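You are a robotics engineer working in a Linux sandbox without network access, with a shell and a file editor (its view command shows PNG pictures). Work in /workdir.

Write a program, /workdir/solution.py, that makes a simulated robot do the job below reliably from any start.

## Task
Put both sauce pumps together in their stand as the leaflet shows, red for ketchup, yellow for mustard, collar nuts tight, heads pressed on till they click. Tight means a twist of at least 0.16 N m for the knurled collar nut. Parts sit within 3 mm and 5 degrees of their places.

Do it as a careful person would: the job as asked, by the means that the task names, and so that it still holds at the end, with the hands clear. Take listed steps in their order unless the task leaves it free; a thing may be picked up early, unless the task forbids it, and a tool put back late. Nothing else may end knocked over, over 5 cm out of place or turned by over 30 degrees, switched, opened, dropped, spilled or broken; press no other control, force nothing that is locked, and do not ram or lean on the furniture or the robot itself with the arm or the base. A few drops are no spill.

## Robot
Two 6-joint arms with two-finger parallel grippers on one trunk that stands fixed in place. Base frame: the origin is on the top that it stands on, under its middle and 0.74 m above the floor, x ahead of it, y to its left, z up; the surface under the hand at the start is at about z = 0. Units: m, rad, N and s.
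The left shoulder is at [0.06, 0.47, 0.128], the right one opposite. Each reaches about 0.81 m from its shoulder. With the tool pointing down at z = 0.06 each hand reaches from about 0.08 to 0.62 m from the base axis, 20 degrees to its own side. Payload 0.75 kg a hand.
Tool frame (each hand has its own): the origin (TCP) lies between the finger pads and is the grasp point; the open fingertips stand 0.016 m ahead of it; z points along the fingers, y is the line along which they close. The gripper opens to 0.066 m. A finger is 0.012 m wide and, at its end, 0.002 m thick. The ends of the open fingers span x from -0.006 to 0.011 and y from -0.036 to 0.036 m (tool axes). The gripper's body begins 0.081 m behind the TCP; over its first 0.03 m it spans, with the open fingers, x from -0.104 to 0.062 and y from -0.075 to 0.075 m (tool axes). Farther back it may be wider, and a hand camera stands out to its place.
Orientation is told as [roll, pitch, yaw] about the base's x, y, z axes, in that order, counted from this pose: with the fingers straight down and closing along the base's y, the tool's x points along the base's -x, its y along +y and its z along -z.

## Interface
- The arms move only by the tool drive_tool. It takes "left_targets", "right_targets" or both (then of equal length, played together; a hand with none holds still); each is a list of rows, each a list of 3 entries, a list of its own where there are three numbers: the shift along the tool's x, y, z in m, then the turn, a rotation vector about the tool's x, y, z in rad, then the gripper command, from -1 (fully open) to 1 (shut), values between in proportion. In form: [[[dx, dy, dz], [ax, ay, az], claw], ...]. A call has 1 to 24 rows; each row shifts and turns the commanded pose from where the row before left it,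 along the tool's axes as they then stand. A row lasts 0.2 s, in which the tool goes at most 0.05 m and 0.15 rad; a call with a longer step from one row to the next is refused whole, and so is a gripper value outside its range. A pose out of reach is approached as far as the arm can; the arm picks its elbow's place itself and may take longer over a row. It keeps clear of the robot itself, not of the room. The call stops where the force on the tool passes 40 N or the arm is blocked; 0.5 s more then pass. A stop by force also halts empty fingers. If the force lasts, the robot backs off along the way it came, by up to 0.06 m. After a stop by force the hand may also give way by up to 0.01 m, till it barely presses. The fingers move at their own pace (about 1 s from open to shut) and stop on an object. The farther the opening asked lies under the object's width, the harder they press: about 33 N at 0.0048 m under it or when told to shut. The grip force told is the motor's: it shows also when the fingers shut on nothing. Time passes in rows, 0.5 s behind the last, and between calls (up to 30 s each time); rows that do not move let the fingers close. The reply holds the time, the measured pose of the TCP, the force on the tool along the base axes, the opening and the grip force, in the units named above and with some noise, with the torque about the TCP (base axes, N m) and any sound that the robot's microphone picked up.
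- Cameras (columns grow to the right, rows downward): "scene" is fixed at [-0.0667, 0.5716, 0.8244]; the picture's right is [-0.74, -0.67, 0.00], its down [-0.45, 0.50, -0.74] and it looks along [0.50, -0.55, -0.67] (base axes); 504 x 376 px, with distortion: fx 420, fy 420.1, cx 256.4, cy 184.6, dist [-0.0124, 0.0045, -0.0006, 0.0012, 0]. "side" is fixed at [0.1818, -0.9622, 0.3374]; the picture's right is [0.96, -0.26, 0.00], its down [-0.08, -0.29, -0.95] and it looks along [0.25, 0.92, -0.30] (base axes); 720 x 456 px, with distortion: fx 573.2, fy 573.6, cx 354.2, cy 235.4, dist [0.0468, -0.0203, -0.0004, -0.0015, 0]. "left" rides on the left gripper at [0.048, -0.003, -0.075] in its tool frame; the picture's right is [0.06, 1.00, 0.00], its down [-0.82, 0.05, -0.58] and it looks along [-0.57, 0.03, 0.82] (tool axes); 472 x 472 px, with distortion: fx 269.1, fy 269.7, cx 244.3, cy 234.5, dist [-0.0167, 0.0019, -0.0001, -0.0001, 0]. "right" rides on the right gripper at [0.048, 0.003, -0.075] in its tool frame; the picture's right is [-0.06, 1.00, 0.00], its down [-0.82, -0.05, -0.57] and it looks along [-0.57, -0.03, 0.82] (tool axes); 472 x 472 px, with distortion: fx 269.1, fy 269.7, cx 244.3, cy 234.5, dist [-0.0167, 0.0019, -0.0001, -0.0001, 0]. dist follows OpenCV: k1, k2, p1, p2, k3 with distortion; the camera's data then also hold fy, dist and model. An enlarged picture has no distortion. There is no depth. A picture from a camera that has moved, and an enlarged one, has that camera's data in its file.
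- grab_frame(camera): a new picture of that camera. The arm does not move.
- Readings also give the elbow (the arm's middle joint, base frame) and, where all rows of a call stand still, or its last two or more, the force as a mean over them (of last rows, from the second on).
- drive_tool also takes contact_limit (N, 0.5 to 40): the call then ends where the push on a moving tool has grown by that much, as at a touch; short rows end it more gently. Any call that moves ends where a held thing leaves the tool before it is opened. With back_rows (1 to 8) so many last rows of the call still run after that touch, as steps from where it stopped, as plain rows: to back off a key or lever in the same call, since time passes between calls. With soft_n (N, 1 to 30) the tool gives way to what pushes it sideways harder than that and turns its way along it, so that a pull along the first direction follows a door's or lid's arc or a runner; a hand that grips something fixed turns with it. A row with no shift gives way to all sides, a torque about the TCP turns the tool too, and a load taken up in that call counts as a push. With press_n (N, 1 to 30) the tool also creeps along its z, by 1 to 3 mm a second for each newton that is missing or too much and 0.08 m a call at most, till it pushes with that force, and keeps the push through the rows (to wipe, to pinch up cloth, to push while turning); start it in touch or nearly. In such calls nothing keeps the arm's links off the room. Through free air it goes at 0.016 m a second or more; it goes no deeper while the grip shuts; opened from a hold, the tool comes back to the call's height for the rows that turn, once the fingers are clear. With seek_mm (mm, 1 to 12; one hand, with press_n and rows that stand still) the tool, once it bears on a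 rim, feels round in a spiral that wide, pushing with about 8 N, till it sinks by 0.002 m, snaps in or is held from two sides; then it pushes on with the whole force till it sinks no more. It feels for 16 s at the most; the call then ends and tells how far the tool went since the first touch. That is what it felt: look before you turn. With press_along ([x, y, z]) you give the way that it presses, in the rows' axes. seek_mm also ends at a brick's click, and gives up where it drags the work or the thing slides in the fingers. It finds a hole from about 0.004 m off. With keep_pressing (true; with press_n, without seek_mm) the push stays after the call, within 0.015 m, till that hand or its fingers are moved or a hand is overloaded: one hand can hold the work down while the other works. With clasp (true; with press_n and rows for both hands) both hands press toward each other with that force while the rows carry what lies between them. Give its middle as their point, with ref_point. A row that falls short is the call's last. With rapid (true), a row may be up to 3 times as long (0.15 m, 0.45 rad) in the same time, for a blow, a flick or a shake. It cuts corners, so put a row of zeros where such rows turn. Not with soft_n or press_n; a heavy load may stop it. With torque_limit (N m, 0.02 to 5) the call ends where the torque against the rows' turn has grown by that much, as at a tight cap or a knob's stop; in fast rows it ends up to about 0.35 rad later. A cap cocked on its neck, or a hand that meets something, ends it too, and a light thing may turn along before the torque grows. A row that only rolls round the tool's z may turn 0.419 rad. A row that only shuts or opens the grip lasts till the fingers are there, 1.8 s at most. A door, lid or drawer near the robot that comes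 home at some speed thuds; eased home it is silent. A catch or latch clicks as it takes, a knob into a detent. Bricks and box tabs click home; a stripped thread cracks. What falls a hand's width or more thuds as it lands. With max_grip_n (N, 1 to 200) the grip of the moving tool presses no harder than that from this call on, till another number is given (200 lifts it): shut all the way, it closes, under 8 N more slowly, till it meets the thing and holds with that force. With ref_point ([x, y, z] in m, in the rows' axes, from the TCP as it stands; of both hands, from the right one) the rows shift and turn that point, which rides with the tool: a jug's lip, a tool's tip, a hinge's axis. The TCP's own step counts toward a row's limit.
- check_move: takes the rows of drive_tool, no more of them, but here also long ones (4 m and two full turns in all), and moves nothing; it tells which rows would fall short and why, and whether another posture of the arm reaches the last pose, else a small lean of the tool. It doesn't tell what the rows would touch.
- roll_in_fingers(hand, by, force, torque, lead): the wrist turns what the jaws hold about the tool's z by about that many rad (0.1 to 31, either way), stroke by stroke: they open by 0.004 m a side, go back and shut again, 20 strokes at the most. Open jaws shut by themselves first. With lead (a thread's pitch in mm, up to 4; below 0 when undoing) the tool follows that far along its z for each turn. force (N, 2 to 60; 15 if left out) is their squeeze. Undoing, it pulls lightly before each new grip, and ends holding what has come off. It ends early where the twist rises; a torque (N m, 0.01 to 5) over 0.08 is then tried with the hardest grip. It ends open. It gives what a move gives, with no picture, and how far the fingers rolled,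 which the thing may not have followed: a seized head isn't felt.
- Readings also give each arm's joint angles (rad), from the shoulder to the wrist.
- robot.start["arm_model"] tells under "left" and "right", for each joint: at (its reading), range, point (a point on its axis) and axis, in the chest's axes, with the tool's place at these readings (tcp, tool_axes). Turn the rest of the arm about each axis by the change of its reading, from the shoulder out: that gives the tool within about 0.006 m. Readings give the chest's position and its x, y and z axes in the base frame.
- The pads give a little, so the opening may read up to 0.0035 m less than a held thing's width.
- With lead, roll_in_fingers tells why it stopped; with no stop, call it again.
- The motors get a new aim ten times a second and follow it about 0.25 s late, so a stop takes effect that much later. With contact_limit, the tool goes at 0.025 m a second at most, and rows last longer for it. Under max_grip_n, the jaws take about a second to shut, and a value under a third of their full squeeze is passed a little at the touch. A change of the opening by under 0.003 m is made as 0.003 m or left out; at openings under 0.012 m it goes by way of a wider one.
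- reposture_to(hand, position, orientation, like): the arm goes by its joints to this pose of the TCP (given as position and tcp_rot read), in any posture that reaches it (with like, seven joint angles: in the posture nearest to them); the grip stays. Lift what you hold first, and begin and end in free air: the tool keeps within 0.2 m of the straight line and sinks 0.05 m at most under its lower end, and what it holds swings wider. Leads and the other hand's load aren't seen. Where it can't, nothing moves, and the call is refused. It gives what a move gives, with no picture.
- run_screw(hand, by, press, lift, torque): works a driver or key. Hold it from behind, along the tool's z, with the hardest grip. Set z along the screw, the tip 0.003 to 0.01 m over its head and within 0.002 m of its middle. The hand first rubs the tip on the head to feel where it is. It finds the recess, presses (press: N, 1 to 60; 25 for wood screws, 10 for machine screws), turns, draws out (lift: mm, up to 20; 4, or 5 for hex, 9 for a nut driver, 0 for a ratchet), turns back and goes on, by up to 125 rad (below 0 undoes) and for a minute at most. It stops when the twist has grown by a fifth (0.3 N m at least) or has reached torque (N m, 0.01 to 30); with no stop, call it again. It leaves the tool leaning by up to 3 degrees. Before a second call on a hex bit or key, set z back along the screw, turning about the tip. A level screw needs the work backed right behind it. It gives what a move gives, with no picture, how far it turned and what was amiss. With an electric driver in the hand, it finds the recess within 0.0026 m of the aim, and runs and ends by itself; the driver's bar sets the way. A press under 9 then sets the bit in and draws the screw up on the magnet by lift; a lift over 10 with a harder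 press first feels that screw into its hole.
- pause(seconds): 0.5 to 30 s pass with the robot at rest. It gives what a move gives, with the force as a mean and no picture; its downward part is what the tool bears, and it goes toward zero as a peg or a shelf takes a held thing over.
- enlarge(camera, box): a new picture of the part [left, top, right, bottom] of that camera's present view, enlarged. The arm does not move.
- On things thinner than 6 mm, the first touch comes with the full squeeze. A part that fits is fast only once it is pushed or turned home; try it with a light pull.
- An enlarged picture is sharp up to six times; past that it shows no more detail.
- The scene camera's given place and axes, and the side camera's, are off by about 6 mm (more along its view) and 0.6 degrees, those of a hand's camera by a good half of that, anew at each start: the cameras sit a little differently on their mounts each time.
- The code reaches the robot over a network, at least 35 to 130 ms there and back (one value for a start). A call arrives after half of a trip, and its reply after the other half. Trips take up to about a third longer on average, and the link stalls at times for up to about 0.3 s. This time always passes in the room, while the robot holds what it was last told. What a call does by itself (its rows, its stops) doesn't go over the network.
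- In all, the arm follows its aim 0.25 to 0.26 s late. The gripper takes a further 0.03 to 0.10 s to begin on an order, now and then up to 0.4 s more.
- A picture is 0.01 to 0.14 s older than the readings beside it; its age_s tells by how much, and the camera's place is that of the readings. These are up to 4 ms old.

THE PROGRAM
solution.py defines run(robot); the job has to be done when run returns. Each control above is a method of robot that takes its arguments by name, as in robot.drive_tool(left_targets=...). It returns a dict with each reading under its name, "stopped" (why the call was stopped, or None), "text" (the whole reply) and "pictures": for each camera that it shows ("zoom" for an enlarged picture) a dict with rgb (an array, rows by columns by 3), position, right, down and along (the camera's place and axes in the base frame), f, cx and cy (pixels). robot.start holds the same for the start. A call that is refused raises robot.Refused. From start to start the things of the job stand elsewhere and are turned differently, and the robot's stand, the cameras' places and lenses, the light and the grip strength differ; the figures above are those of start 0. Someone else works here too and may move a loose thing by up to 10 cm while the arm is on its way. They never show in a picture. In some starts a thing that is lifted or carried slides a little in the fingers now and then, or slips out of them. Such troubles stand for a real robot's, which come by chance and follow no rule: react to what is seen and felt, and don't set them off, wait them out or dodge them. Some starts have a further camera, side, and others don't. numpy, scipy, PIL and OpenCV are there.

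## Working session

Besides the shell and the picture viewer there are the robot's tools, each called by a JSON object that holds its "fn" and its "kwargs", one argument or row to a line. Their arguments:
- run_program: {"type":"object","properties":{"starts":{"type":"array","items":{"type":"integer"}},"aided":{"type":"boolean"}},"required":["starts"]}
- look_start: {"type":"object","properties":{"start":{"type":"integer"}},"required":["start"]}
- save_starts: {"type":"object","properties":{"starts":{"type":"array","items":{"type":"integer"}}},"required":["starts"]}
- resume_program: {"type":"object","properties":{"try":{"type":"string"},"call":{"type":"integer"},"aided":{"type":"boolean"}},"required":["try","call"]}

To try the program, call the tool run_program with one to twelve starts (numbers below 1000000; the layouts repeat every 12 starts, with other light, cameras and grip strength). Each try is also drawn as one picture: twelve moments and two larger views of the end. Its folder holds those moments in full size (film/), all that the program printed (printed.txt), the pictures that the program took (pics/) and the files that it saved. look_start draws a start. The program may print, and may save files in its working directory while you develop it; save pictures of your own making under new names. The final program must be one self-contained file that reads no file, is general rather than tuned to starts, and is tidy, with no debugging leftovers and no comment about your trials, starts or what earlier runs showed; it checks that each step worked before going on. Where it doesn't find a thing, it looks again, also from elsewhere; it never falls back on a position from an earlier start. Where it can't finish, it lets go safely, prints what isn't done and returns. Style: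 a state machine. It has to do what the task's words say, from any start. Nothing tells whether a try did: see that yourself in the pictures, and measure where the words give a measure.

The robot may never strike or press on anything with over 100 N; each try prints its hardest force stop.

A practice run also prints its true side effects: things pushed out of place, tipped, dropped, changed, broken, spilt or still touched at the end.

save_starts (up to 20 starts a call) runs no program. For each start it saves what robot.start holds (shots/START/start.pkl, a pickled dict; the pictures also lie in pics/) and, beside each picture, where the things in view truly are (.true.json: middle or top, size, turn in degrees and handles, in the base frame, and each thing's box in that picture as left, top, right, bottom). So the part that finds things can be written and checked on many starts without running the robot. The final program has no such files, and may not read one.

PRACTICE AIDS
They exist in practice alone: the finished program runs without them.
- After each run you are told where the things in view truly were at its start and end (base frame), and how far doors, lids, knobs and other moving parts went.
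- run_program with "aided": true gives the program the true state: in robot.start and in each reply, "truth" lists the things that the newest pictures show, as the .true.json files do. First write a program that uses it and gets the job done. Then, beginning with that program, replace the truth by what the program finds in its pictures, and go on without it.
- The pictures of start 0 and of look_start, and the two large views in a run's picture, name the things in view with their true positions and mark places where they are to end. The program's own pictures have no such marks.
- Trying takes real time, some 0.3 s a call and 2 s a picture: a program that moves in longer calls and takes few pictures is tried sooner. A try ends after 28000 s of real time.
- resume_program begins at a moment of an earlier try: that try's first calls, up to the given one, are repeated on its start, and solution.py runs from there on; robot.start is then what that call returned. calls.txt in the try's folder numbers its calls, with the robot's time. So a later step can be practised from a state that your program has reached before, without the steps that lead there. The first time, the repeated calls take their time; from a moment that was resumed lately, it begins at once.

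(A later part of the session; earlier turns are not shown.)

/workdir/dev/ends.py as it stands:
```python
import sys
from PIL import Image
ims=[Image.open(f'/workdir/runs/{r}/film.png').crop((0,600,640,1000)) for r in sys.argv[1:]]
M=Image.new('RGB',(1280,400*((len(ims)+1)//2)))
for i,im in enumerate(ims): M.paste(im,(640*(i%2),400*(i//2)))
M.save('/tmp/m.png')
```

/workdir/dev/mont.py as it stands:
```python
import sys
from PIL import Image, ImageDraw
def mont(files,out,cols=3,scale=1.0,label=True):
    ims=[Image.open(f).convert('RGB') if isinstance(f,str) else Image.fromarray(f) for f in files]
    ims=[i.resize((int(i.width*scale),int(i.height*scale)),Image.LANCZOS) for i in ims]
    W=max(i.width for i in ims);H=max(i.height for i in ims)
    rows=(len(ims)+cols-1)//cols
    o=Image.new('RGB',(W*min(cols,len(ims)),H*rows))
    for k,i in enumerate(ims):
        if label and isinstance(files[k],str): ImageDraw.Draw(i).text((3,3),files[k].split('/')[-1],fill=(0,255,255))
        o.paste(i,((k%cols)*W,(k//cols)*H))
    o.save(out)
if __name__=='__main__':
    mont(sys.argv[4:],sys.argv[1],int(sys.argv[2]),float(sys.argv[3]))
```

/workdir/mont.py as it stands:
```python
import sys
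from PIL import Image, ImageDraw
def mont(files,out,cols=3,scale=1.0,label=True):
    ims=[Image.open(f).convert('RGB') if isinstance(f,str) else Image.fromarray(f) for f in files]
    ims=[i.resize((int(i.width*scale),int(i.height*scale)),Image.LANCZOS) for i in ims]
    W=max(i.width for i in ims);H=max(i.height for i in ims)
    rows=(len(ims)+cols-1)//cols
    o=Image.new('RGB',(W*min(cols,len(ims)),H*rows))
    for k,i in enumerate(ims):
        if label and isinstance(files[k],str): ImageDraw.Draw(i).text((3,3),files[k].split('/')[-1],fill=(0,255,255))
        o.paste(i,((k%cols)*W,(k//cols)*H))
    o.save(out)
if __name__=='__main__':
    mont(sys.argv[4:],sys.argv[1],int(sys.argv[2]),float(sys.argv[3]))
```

View /tmp/m.png

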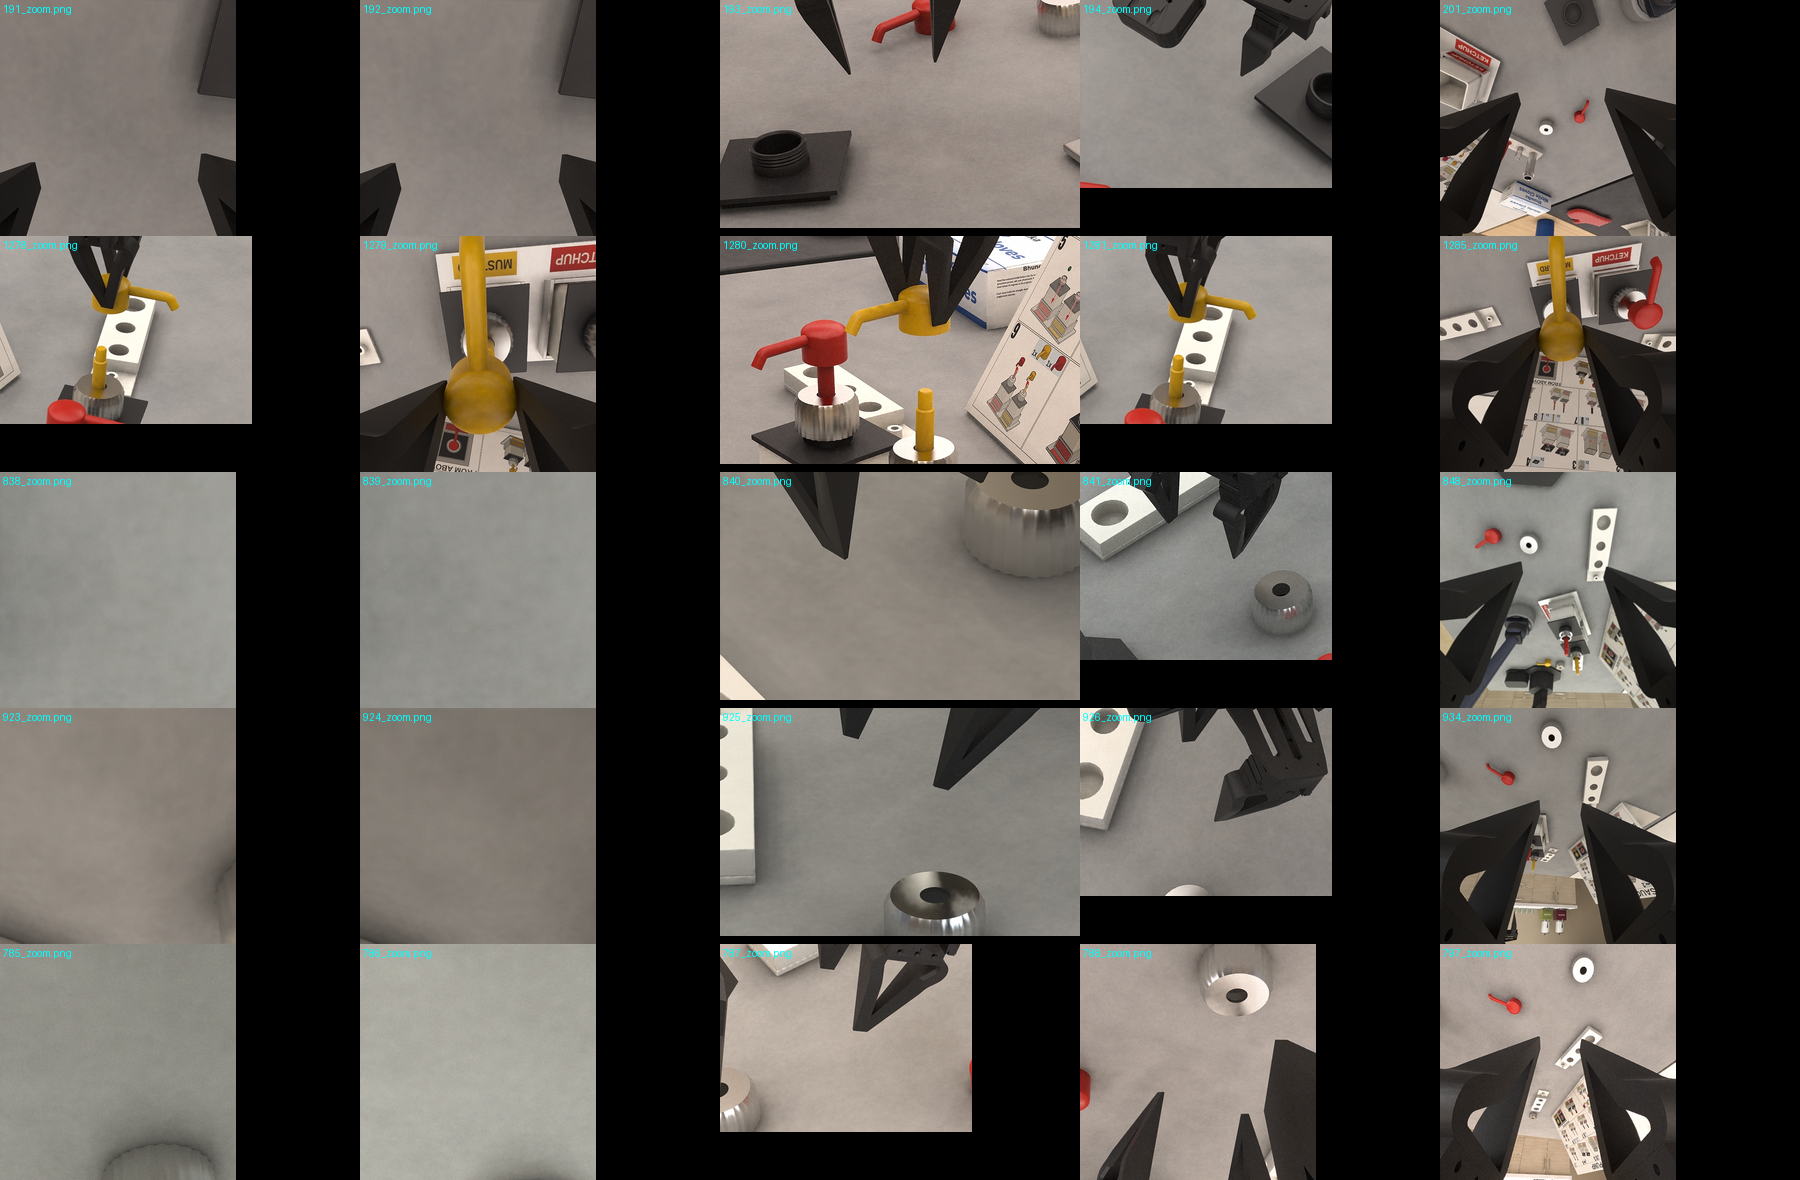

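```bash
cd /workdir && for r in runs/04[0267]_start*; do echo -n "${r##*/}: "; awk '/STATE carry.*head/{f=1;n=0} f&&/fit .*piston/{printf "%s:%s/%s/%s ", $3,$6,$7,$9} f&&/LOOK.*piston/{f=0; printf "| "}' $r/log.txt; echo; done; cat src/40_atlas.py | sed -n 60,139p
```

```text
040_start47: ri:n61/q0.86/s1.2 si:n61/q0.88/s0.9 le:n61/q0.75/s1.6 | ri:n30/q0.90/s0.9 si:n62/q0.89/s0.8 le:n40/q0.67/s0.8 | 
040_start48: ri:n59/q0.83/s1.8 le:n60/q0.84/s0.3 sc:n60/q0.86/s0.2 | ri:n22/q0.66/s0.2 sc:n62/q0.84/s0.4 le:n38/q0.74/s1.1 | 
040_start49: ri:n62/q0.84/s0.9 si:n61/q0.92/s0.8 le:n62/q0.76/s0.5 | ri:n20/q0.79/s0.4 si:n62/q0.90/s1.0 sc:n61/q0.91/s0.8 | 
040_start50: ri:n54/q0.87/s1.6 si:n62/q0.83/s0.6 le:n61/q0.82/s1.5 | ri:n55/q0.80/s1.1 si:n62/q0.82/s0.8 sc:n62/q0.87/s0.5 | 
040_start51: le:n41/q0.82/s1.3 sc:n62/q0.77/s0.5 ri:n62/q0.69/s1.3 | ri:n52/q0.78/s0.9 le:n62/q0.76/s1.2 sc:n59/q0.83/s1.2 | 
040_start52: ri:n61/q0.81/s0.6 si:n62/q0.90/s0.8 sc:n61/q0.83/s0.5 | ri:n16/q0.62/s0.7 si:n62/q0.90/s1.2 sc:n61/q0.86/s2.9 | 
042_start53: ri:n56/q0.66/s0.6 si:n62/q0.87/s0.5 le:n62/q0.86/s0.8 | ri:n54/q0.73/s0.8 si:n61/q0.91/s1.1 sc:n62/q0.91/s1.1 | 
042_start54: ri:n61/q0.78/s0.7 le:n61/q0.78/s0.6 sc:n60/q0.89/s0.5 | ri:n54/q0.82/s0.5 sc:n60/q0.90/s0.4 le:n34/q0.73/s0.3 | 
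042_start55: ri:n48/q0.77/s1.0 le:n62/q0.82/s0.6 sc:n62/q0.88/s0.5 | ri:n32/q0.76/s0.8 sc:n62/q0.93/s0.5 le:n40/q0.74/s0.4 | 
042_start56: ri:n60/q0.88/s0.6 si:n62/q0.87/s0.9 le:n62/q0.76/s1.0 | ri:n49/q0.76/s0.8 si:n62/q0.89/s0.4 sc:n61/q0.90/s1.4 | 
042_start57: ri:n59/q0.76/s0.7 sc:n62/q0.91/s0.4 le:n62/q0.85/s0.6 | ri:n22/q0.67/s0.7 sc:n62/q0.93/s1.3 le:n53/q0.77/s0.5 | 
042_start58: ri:n61/q0.90/s1.3 sc:n62/q0.90/s0.7 le:n62/q0.82/s0.4 | ri:n18/q0.64/s0.6 si:n61/q0.90/s1.0 le:n62/q0.79/s0.8 | 
046_start60: ri:n61/q0.87/s1.8 le:n62/q0.79/s0.7 si:n61/q0.78/s1.2 | ri:n15/q0.79/s0.8 sc:n62/q0.85/s1.5 si:n62/q0.76/s1.5 | 
046_start61: ri:n61/q0.86/s1.3 sc:n62/q0.89/s0.4 si:n62/q0.79/s0.5 | ri:n62/q0.78/s1.2 sc:n61/q0.92/s0.7 si:n62/q0.77/s0.5 | 
046_start65: ri:n54/q0.85/s1.1 si:n60/q0.86/s0.9 le:n62/q0.71/s2.3 | ri:n26/q0.61/s0.3 si:n59/q0.80/s1.6 sc:n60/q0.89/s0.5 | 
046_start66: ri:n53/q0.76/s1.4 le:n61/q0.70/s1.0 sc:n61/q0.86/s0.5 | ri:n57/q0.83/s0.8 sc:n62/q0.87/s0.9 le:n34/q0.61/s1.0 | 
046_start67: ri:n27/q0.89/s1.1 sc:n62/q0.86/s0.4 le:n62/q0.82/s0.6 | ri:n28/q0.71/s0.7 si:n62/q0.87/s0.9 sc:n62/q0.89/s0.5 | 
046_start68: ri:n61/q0.89/s0.7 sc:n62/q0.89/s0.6 le:n62/q0.74/s0.4 | ri:n55/q0.86/s1.3 sc:n61/q0.90/s1.2 si:n62/q0.85/s0.4 | 
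047_start65: ri:n47/q0.77/s0.6 si:n62/q0.85/s0.2 sc:n60/q0.90/s0.8 | ri:n20/q0.29/s1.3 si:n60/q0.79/s1.3 sc:n61/q0.91/s0.7 | 
047_start68: ri:n60/q0.92/s1.0 sc:n61/q0.89/s0.6 si:n62/q0.82/s1.0 | ri:n51/q0.81/s0.6 si:n62/q0.85/s0.3 sc:n62/q0.90/s1.0 | 
047_start69: ri:n62/q0.83/s0.7 si:n62/q0.82/s0.6 le:n62/q0.82/s0.4 | ri:n26/q0.82/s0.7 si:n62/q0.80/s0.9 sc:n62/q0.92/s0.8 | 
047_start70: ri:n61/q0.84/s1.0 sc:n61/q0.85/s0.7 le:n62/q0.77/s0.3 | ri:n27/q0.78/s0.7 sc:n61/q0.87/s0.7 le:n62/q0.75/s0.4 | 
047_start71: ri:n61/q0.78/s0.4 si:n61/q0.92/s0.8 le:n60/q0.73/s0.3 | ri:n34/q0.79/s0.4 sc:n60/q0.88/s0.8 si:n22/q0.79/s0.3 | 
047_start72: ri:n61/q0.87/s0.9 si:n62/q0.92/s0.7 le:n62/q0.71/s1.1 | ri:n27/q0.71/s0.4 si:n62/q0.91/s0.7 sc:n62/q0.88/s0.9 | 
        if self.parent:
            base = self.parent.pose
            slope = lever(base[:3, :3] @ self.local[:3, 3]) @ self.parent.slope()
        else:
            base, slope = np.eye(4), np.zeros((6, len(self.atlas.cov)))
        slope[:, self.at] += both(base)
        return slope

    def seen_from(self, other):
        """The pose in the other's frame, and its slope."""
        here, there = self.pose, other.pose
        return inv(there) @ here, both(there).T @ (self.slope() - lever(here[:3, 3] - there[:3, 3]) @ other.slope())

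    def settle(self, parent, local, cov):
        """Starts afresh on a new parent."""
        self.parent, self.local = parent, local
        self.atlas.fade(self.at, 0.0, cov)

    def loosen(self, cov):
        self.atlas.fade(self.at, 1.0, cov)


class Thing(Body):
    """A part, a rack, the stand or the leaflet; its origin is the middle of its foot (of a ball, its centre)."""

    def __init__(self, atlas, kind, colour=None):
        super().__init__(atlas, None, np.eye(4), np.zeros((6, 6)))
        self.kind, self.colour, self.shape = kind, colour, SHAPES[kind]
        self.home, self.play, self.firm, self.fallen = None, None, False, False

    def __str__(self):
        return f"the {self.colour} pump's {self.kind}" if self.colour else f"the {self.kind}"

    def lineage(self):
        """What it rests in, from the lowest up, and itself."""
        return (self.parent.lineage() if isinstance(self.parent, Thing) else []) + [self]

    def family(self):
        """Itself and all that rests in it."""
        return [thing for thing in self.atlas.members if isinstance(thing, Thing) and self in thing.lineage()]

    def slack(self):
        """How far it may have moved unnoticed: on the table, in a seat or in the fingers."""
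        if self.parent is None:
            return sliding(8 * MM, 6 * DEG)
        return loose(4 * MM, 6 * DEG) if isinstance(self.parent, Thing) else pinched(5 * MM, 8 * DEG)

    def rest_in(self, parent, home, play):
        """Puts it in a seat, where it has this much play."""
        self.home, self.play = home, play
        self.settle(parent, home, play)

    def stand_below(self, shift, turn):
        """Takes it to stand on the table, about under where it is now."""
        self.settle(None, flat(*self.pose[:2, 3], yaw=heading(self.pose[:3, 0])) @ self.shape.stance(0 * Z), on_table(shift, turn))

    def shake(self, keep=0.6):
        """After a touch it may have slid on the table, or within its play."""
        if self.parent is None:
            self.loosen(sliding(1 * MM, 0.5 * DEG))
        else:
            self.local = nudge(self.home, keep * between(self.home, self.local))
            self.atlas.fade(self.at, keep, self.play * (1 - keep ** 2))


def sliding(shift, turn):
    return spread(shift, shift, 0, 0, 0, turn)


def on_table(shift, turn):
    return spread(shift, shift, 0.2 * MM, 0.1 * DEG, 0.1 * DEG, turn)


def pinched(shift, turn):
    """How a thing gives between two flat pads."""
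    return spread(shift, shift / 6, shift, turn / 5, turn, turn / 5)


def loose(shift, turn):
    return spread(shift, shift, shift, turn, turn, turn)
```

```bash
cd /workdir && md5sum solution.py && ls | head -80
```

```text
e8c58c4b7018d4b57b1a5cd84fff1ee5  solution.py
__pycache__
bak
build.sh
dev
mont.py
pics
runs
shots
solution.py
src
start0
v
```

{"fn": "run_program", "kwargs": {
  "starts": [79,80,81,82,83,84]
}}

```text
start 79: the program ran to its end; ended at 1438 s after 1253 calls; force stops 0; side effects: none; picture: runs/050_start79/film.png
truly, at the start (base frame, m): pump stand middle [0.279, -0.183, 0.021], turned -85.0 degrees; sauce jar middle [0.35, -0.005, 0.04], turned -93.0 degrees; jar lid middle [0.133, -0.029, 0.014], turned -105.0 degrees; pump barrel middle [0.449, 0.073, 0.057], turned -97.0 degrees; valve ball middle [0.431, -0.065, 0.022], turned -97.0 degrees; pump spring middle [0.443, 0.024, 0.033], turned -97.0 degrees; red piston middle [0.437, -0.022, 0.049], turned -97.0 degrees; sauce jar middle [0.337, -0.391, 0.04], turned -56.0 degrees; jar lid middle [0.205, -0.387, 0.014], turned -54.0 degrees; pump barrel middle [0.458, -0.417, 0.057], turned -91.0 degrees; valve ball middle [0.461, -0.277, 0.022], turned -91.0 degrees; pump spring middle [0.459, -0.367, 0.033], turned -91.0 degrees; yellow piston middle [0.46, -0.321, 0.049], turned -91.0 degrees; knurled collar nut middle [0.326, 0.123, 0.013], turned -109.0 degrees; red pump head middle [0.11, 0.065, 0.012], turned -86.0 degrees; knurled collar nut middle [0.459, -0.518, 0.013], turned -74.0 degrees
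truly, at the end (base frame, m): pump stand middle [0.279, -0.183, 0.021], turned -85.0 degrees; sauce jar middle [0.284, -0.125, 0.049], turned -85.0 degrees; jar lid middle [0.285, -0.124, 0.096], turned -175.0 degrees; pump barrel middle [0.285, -0.124, 0.071], turned -89.0 degrees; valve ball middle [0.285, -0.124, 0.029], turned -177.0 degrees; pump spring middle [0.285, -0.124, 0.051], turned -109.0 degrees; red piston middle [0.285, -0.124, 0.123], turned -86.0 degrees; sauce jar middle [0.294, -0.237, 0.049], turned -85.0 degrees; jar lid middle [0.294, -0.237, 0.096], turned 6.0 degrees; pump barrel middle [0.294, -0.237, 0.071], turned -20.0 degrees; valve ball middle [0.294, -0.237, 0.029], turned -108.0 degrees; pump spring middle [0.293, -0.237, 0.051], turned -128.0 degrees; yellow piston middle [0.293, -0.237, 0.123], turned -82.0 degrees; knurled collar nut middle [0.285, -0.124, 0.114], turned -166.0 degrees; red pump head middle [0.264, -0.126, 0.166], turned -85.0 degrees; knurled collar nut middle [0.294, -0.237, 0.114], turned -60.0 degrees
trouble: the right arm was stopped: stopped in row 5 (right hand): the held thing left the tool; the commanded pose is now the measured one
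both pumps are put together

start 80: the program ran to its end; ended at 1859 s after 1434 calls; force stops 0; side effects: none; picture: runs/050_start80/film.png
truly, at the start (base frame, m): pump stand middle [0.399, -0.15, 0.021], turned -87.0 degrees; sauce jar middle [0.378, 0.024, 0.04], turned -86.0 degrees; jar lid middle [0.259, 0.036, 0.014], turned -100.0 degrees; pump barrel middle [0.464, 0.16, 0.057], turned -84.0 degrees; valve ball middle [0.478, 0.02, 0.022], turned -84.0 degrees; pump spring middle [0.469, 0.11, 0.033], turned -84.0 degrees; red piston middle [0.473, 0.064, 0.049], turned -84.0 degrees; sauce jar middle [0.365, -0.372, 0.04], turned -88.0 degrees; jar lid middle [0.241, -0.252, 0.014], turned -56.0 degrees; pump barrel middle [0.499, -0.443, 0.057], turned -81.0 degrees; valve ball middle [0.476, -0.305, 0.022], turned -81.0 degrees; pump spring middle [0.49, -0.394, 0.033], turned -81.0 degrees; yellow piston middle [0.483, -0.348, 0.049], turned -81.0 degrees; knurled collar nut middle [0.362, 0.143, 0.013], turned -91.0 degrees; red pump head middle [0.228, 0.179, 0.012], turned -115.0 degrees; knurled collar nut middle [0.378, -0.509, 0.013], turned -98.0 degrees
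truly, at the end (base frame, m): pump stand middle [0.399, -0.15, 0.021], turned -87.0 degrees; sauce jar middle [0.407, -0.093, 0.049], turned -87.0 degrees; jar lid middle [0.407, -0.092, 0.096], turned -87.0 degrees; pump barrel middle [0.407, -0.093, 0.071], turned -115.0 degrees; valve ball middle [0.407, -0.093, 0.029], turned -31.0 degrees; pump spring middle [0.408, -0.092, 0.051], turned -96.0 degrees; red piston middle [0.408, -0.093, 0.123], turned -83.0 degrees; sauce jar middle [0.412, -0.204, 0.049], turned -87.0 degrees; jar lid middle [0.413, -0.204, 0.096], turned -87.0 degrees; pump barrel middle [0.414, -0.204, 0.071], turned -27.0 degrees; valve ball middle [0.414, -0.204, 0.029], turned 157.0 degrees; pump spring middle [0.414, -0.204, 0.051], turned 7.0 degrees; yellow piston middle [0.413, -0.204, 0.123], turned -56.0 degrees; knurled collar nut middle [0.407, -0.092, 0.114], turned -103.0 degrees; red pump head middle [0.386, -0.094, 0.167], turned -86.0 degrees; knurled collar nut middle [0.413, -0.204, 0.114], turned -104.0 degrees
trouble: the fingers don't get round the red pump's ball
trouble: the red pump's head has not gone home
trouble: the yellow pump's head sits askew
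both pumps are put together

start 81: the program ran to its end; ended at 1570 s after 1362 calls; force stops 0; side effects: none; picture: runs/050_start81/film.png
truly, at the start (base frame, m): pump stand middle [0.357, -0.211, 0.021], turned -112.0 degrees; sauce jar middle [0.364, 0.002, 0.04], turned -91.0 degrees; jar lid middle [0.16, -0.117, 0.014], turned -98.0 degrees; pump barrel middle [0.468, 0.158, 0.057], turned -95.0 degrees; valve ball middle [0.457, 0.019, 0.022], turned -95.0 degrees; pump spring middle [0.464, 0.109, 0.033], turned -95.0 degrees; red piston middle [0.461, 0.063, 0.049], turned -95.0 degrees; sauce jar middle [0.373, -0.407, 0.04], turned -94.0 degrees; jar lid middle [0.149, -0.267, 0.014], turned -120.0 degrees; pump barrel middle [0.465, -0.52, 0.057], turned -86.0 degrees; valve ball middle [0.456, -0.38, 0.022], turned -86.0 degrees; pump spring middle [0.462, -0.47, 0.033], turned -86.0 degrees; yellow piston middle [0.459, -0.424, 0.049], turned -86.0 degrees; knurled collar nut middle [0.37, 0.142, 0.013], turned -53.0 degrees; red pump head middle [0.224, 0.065, 0.012], turned -80.0 degrees; knurled collar nut middle [0.34, -0.493, 0.013], turned -76.0 degrees
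truly, at the end (base frame, m): pump stand middle [0.357, -0.211, 0.021], turned -112.0 degrees; sauce jar middle [0.388, -0.163, 0.049], turned -22.0 degrees; jar lid middle [0.389, -0.162, 0.096], turned -112.0 degrees; pump barrel middle [0.39, -0.162, 0.071], turned -172.0 degrees; valve ball middle [0.39, -0.162, 0.029], turned 8.0 degrees; pump spring middle [0.39, -0.163, 0.051], turned -102.0 degrees; red piston middle [0.389, -0.162, 0.123], turned -110.0 degrees; sauce jar middle [0.345, -0.267, 0.049], turned -23.0 degrees; jar lid middle [0.344, -0.267, 0.096], turned 158.0 degrees; pump barrel middle [0.345, -0.267, 0.071], turned -21.0 degrees; valve ball middle [0.345, -0.267, 0.029], turned 129.0 degrees; pump spring middle [0.345, -0.267, 0.051], turned 23.0 degrees; yellow piston middle [0.345, -0.267, 0.123], turned -22.0 degrees; knurled collar nut middle [0.389, -0.162, 0.114], turned -111.0 degrees; red pump head middle [0.369, -0.153, 0.167], turned -112.0 degrees; knurled collar nut middle [0.344, -0.267, 0.114], turned -73.0 degrees
trouble: the yellow pump's lid is not where it was
both pumps are put together

start 82: the program ran to its end; ended at 1645 s after 1340 calls; force stops 0; side effects: none; picture: runs/050_start82/film.png
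truly, at the start (base frame, m): pump stand middle [0.279, -0.186, 0.021], turned -76.0 degrees; sauce jar middle [0.37, 0.027, 0.04], turned -95.0 degrees; jar lid middle [0.153, 0.017, 0.014], turned -94.0 degrees; pump barrel middle [0.479, 0.054, 0.057], turned -94.0 degrees; valve ball middle [0.469, -0.086, 0.022], turned -94.0 degrees; pump spring middle [0.475, 0.004, 0.033], turned -94.0 degrees; red piston middle [0.472, -0.042, 0.049], turned -94.0 degrees; sauce jar middle [0.316, -0.377, 0.04], turned -82.0 degrees; jar lid middle [0.206, -0.411, 0.014], turned -75.0 degrees; pump barrel middle [0.511, -0.477, 0.057], turned -71.0 degrees; valve ball middle [0.464, -0.345, 0.022], turned -71.0 degrees; pump spring middle [0.494, -0.43, 0.033], turned -71.0 degrees; yellow piston middle [0.479, -0.386, 0.049], turned -71.0 degrees; knurled collar nut middle [0.336, 0.116, 0.013], turned -68.0 degrees; red pump head middle [0.247, 0.107, 0.012], turned -83.0 degrees; knurled collar nut middle [0.371, -0.488, 0.013], turned -108.0 degrees
truly, at the end (base frame, m): pump stand middle [0.279, -0.186, 0.021], turned -76.0 degrees; sauce jar middle [0.275, -0.13, 0.049], turned -77.0 degrees; jar lid middle [0.275, -0.129, 0.096], turned -76.0 degrees; pump barrel middle [0.275, -0.129, 0.071], turned -77.0 degrees; pump spring middle [0.274, -0.128, 0.051], turned -115.0 degrees; red piston middle [0.274, -0.129, 0.123], turned -79.0 degrees; sauce jar middle [0.302, -0.238, 0.049], turned -77.0 degrees; jar lid middle [0.302, -0.238, 0.096], turned -78.0 degrees; pump barrel middle [0.302, -0.237, 0.071], turned -50.0 degrees; valve ball middle [0.302, -0.237, 0.029], turned -133.0 degrees; pump spring middle [0.302, -0.238, 0.051], turned 41.0 degrees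; yellow piston middle [0.301, -0.238, 0.123], turned -43.0 degrees; knurled collar nut middle [0.275, -0.129, 0.114], turned -92.0 degrees; red pump head middle [0.253, -0.135, 0.166], turned -76.0 degrees; knurled collar nut middle [0.302, -0.238, 0.114], turned 79.0 degrees; yellow pump head middle [0.279, -0.244, 0.166], turned -74.0 degrees
trouble: the right arm was stopped: stopped in row 5 (right hand): the held thing left the tool; the commanded pose is now the measured one
trouble: the red pump's head is not where it was
both pumps are put together

start 83: the program ran to its end; ended at 1778 s after 1497 calls; force stops 0; side effects: none; picture: runs/050_start83/film.png
truly, at the start (base frame, m): pump stand middle [0.347, -0.139, 0.021], turned -87.0 degrees; sauce jar middle [0.482, -0.051, 0.04], turned -88.0 degrees; jar lid middle [0.24, 0.043, 0.014], turned -99.0 degrees; pump barrel middle [0.477, 0.198, 0.057], turned -92.0 degrees; valve ball middle [0.473, 0.058, 0.022], turned -92.0 degrees; pump spring middle [0.475, 0.148, 0.033], turned -92.0 degrees; red piston middle [0.474, 0.102, 0.049], turned -92.0 degrees; sauce jar middle [0.402, -0.315, 0.04], turned -81.0 degrees; jar lid middle [0.135, -0.294, 0.014], turned -71.0 degrees; pump barrel middle [0.492, -0.352, 0.057], turned -96.0 degrees; valve ball middle [0.506, -0.212, 0.022], turned -96.0 degrees; pump spring middle [0.497, -0.302, 0.033], turned -96.0 degrees; yellow piston middle [0.501, -0.256, 0.049], turned -96.0 degrees; knurled collar nut middle [0.397, 0.124, 0.013], turned -102.0 degrees; red pump head middle [0.172, 0.137, 0.012], turned -104.0 degrees; knurled collar nut middle [0.368, -0.466, 0.013], turned -96.0 degrees
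truly, at the end (base frame, m): pump stand middle [0.347, -0.139, 0.021], turned -87.0 degrees; sauce jar middle [0.354, -0.082, 0.049], turned 3.0 degrees; jar lid middle [0.355, -0.082, 0.096], turned -86.0 degrees; pump barrel middle [0.354, -0.082, 0.071], turned -116.0 degrees; valve ball middle [0.354, -0.082, 0.029], turned 72.0 degrees; pump spring middle [0.354, -0.081, 0.051], turned -101.0 degrees; red piston middle [0.355, -0.083, 0.123], turned -121.0 degrees; sauce jar middle [0.36, -0.194, 0.049], turned -87.0 degrees; jar lid middle [0.361, -0.194, 0.096], turned -86.0 degrees; pump barrel middle [0.361, -0.194, 0.071], turned -56.0 degrees; valve ball middle [0.361, -0.194, 0.029], turned -114.0 degrees; pump spring middle [0.361, -0.194, 0.051], turned -130.0 degrees; yellow piston middle [0.36, -0.194, 0.123], turned -86.0 degrees; knurled collar nut middle [0.355, -0.082, 0.114], turned -130.0 degrees; red pump head middle [0.333, -0.084, 0.167], turned -86.0 degrees; knurled collar nut middle [0.361, -0.194, 0.114], turned -93.0 degrees
trouble: the red pump's lid is not where it was
trouble: the right arm was stopped: stopped in row 7 (right hand): the held thing left the tool; the commanded pose is now the measured one
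both pumps are put together

start 84: the program ran to its end; ended at 1632 s after 1336 calls; force stops 0; side effects: none; picture: runs/050_start84/film.png
truly, at the start (base frame, m): pump stand middle [0.375, -0.144, 0.021], turned -85.0 degrees; sauce jar middle [0.378, 0.032, 0.04], turned -84.0 degrees; jar lid middle [0.213, 0.03, 0.014], turned -100.0 degrees; pump barrel middle [0.508, 0.196, 0.057], turned -85.0 degrees; valve ball middle [0.52, 0.056, 0.022], turned -85.0 degrees; pump spring middle [0.512, 0.146, 0.033], turned -85.0 degrees; red piston middle [0.516, 0.1, 0.049], turned -85.0 degrees; sauce jar middle [0.391, -0.323, 0.04], turned -77.0 degrees; jar lid middle [0.191, -0.341, 0.014], turned -76.0 degrees; pump barrel middle [0.502, -0.486, 0.057], turned -89.0 degrees; valve ball middle [0.498, -0.346, 0.022], turned -89.0 degrees; pump spring middle [0.501, -0.436, 0.033], turned -89.0 degrees; yellow piston middle [0.5, -0.39, 0.049], turned -89.0 degrees; knurled collar nut middle [0.366, 0.139, 0.013], turned -64.0 degrees; red pump head middle [0.2, 0.165, 0.012], turned -80.0 degrees; knurled collar nut middle [0.365, -0.489, 0.013], turned -108.0 degrees
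truly, at the end (base frame, m): pump stand middle [0.375, -0.144, 0.021], turned -85.0 degrees; sauce jar middle [0.379, -0.088, 0.049], turned -86.0 degrees; jar lid middle [0.38, -0.087, 0.096], turned -87.0 degrees; pump barrel middle [0.38, -0.087, 0.071], turned -116.0 degrees; valve ball middle [0.38, -0.087, 0.029], turned -13.0 degrees; pump spring middle [0.38, -0.088, 0.051], turned -88.0 degrees; red piston middle [0.38, -0.088, 0.123], turned -118.0 degrees; sauce jar middle [0.391, -0.198, 0.049], turned -85.0 degrees; jar lid middle [0.391, -0.198, 0.096], turned -85.0 degrees; pump barrel middle [0.392, -0.198, 0.071], turned -37.0 degrees; valve ball middle [0.392, -0.198, 0.029], turned 107.0 degrees; pump spring middle [0.392, -0.198, 0.051], turned 15.0 degrees; yellow piston middle [0.392, -0.197, 0.123], turned -43.0 degrees; knurled collar nut middle [0.38, -0.087, 0.114], turned -128.0 degrees; red pump head middle [0.358, -0.09, 0.167], turned -85.0 degrees; knurled collar nut middle [0.391, -0.198, 0.114], turned -96.0 degrees
trouble: the right arm was stopped: stopped in row 6 (right hand): the held thing left the tool; the commanded pose is now the measured one
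trouble: the yellow pump's head sits askew
trouble: the yellow pump's head sits askew
both pumps are put together
```

```bash
cd /workdir; for s in 79 82 83 84; do echo == $s; grep -n "left the tool" runs/050_start$s/calls.txt | cut -c1-400; done; ls runs/050_start79; head -5 runs/050_start79/calls.txt | cut -c1-300; python3 dev/ends.py 050_start79 050_start80 050_start81 050_start82 050_start83 050_start84
```

```text
== 79
== 82
== 83
== 84
calls.txt
film
film.png
pics
printed.txt
solution.py
1 1.0 s drive_tool
2 4.1 s drive_tool
3 4.1 s enlarge
4 6.7 s drive_tool
5 6.7 s enlarge
```

View /tmp/m.png

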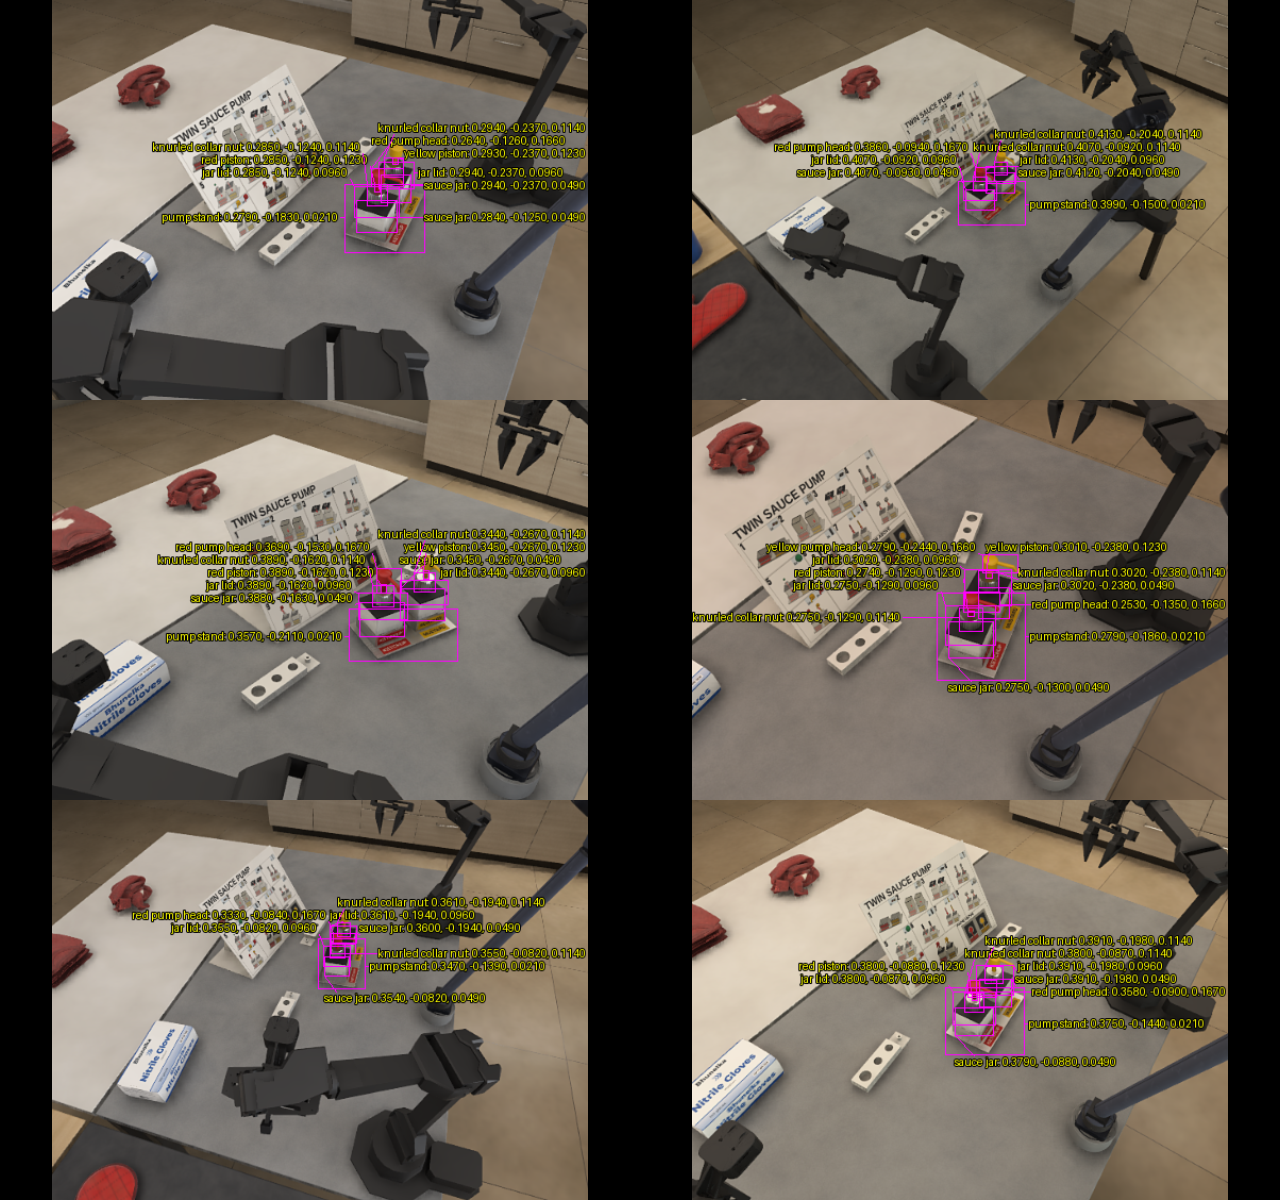

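```bash
cd /workdir && cat dev/last.sh; dev/last.sh 050_start79 050_start80 050_start81 050_start82 050_start83 050_start84
```

```text
#!/bin/bash
# the last two witness pictures of each run -> /tmp/m.png
F=""; for r in "$@"; do F="$F $(ls /workdir/runs/$r/pics/*_zoom.png | sort -V | tail -2)"; done
python3 /workdir/mont.py /tmp/m.png 4 0.62 $F
```

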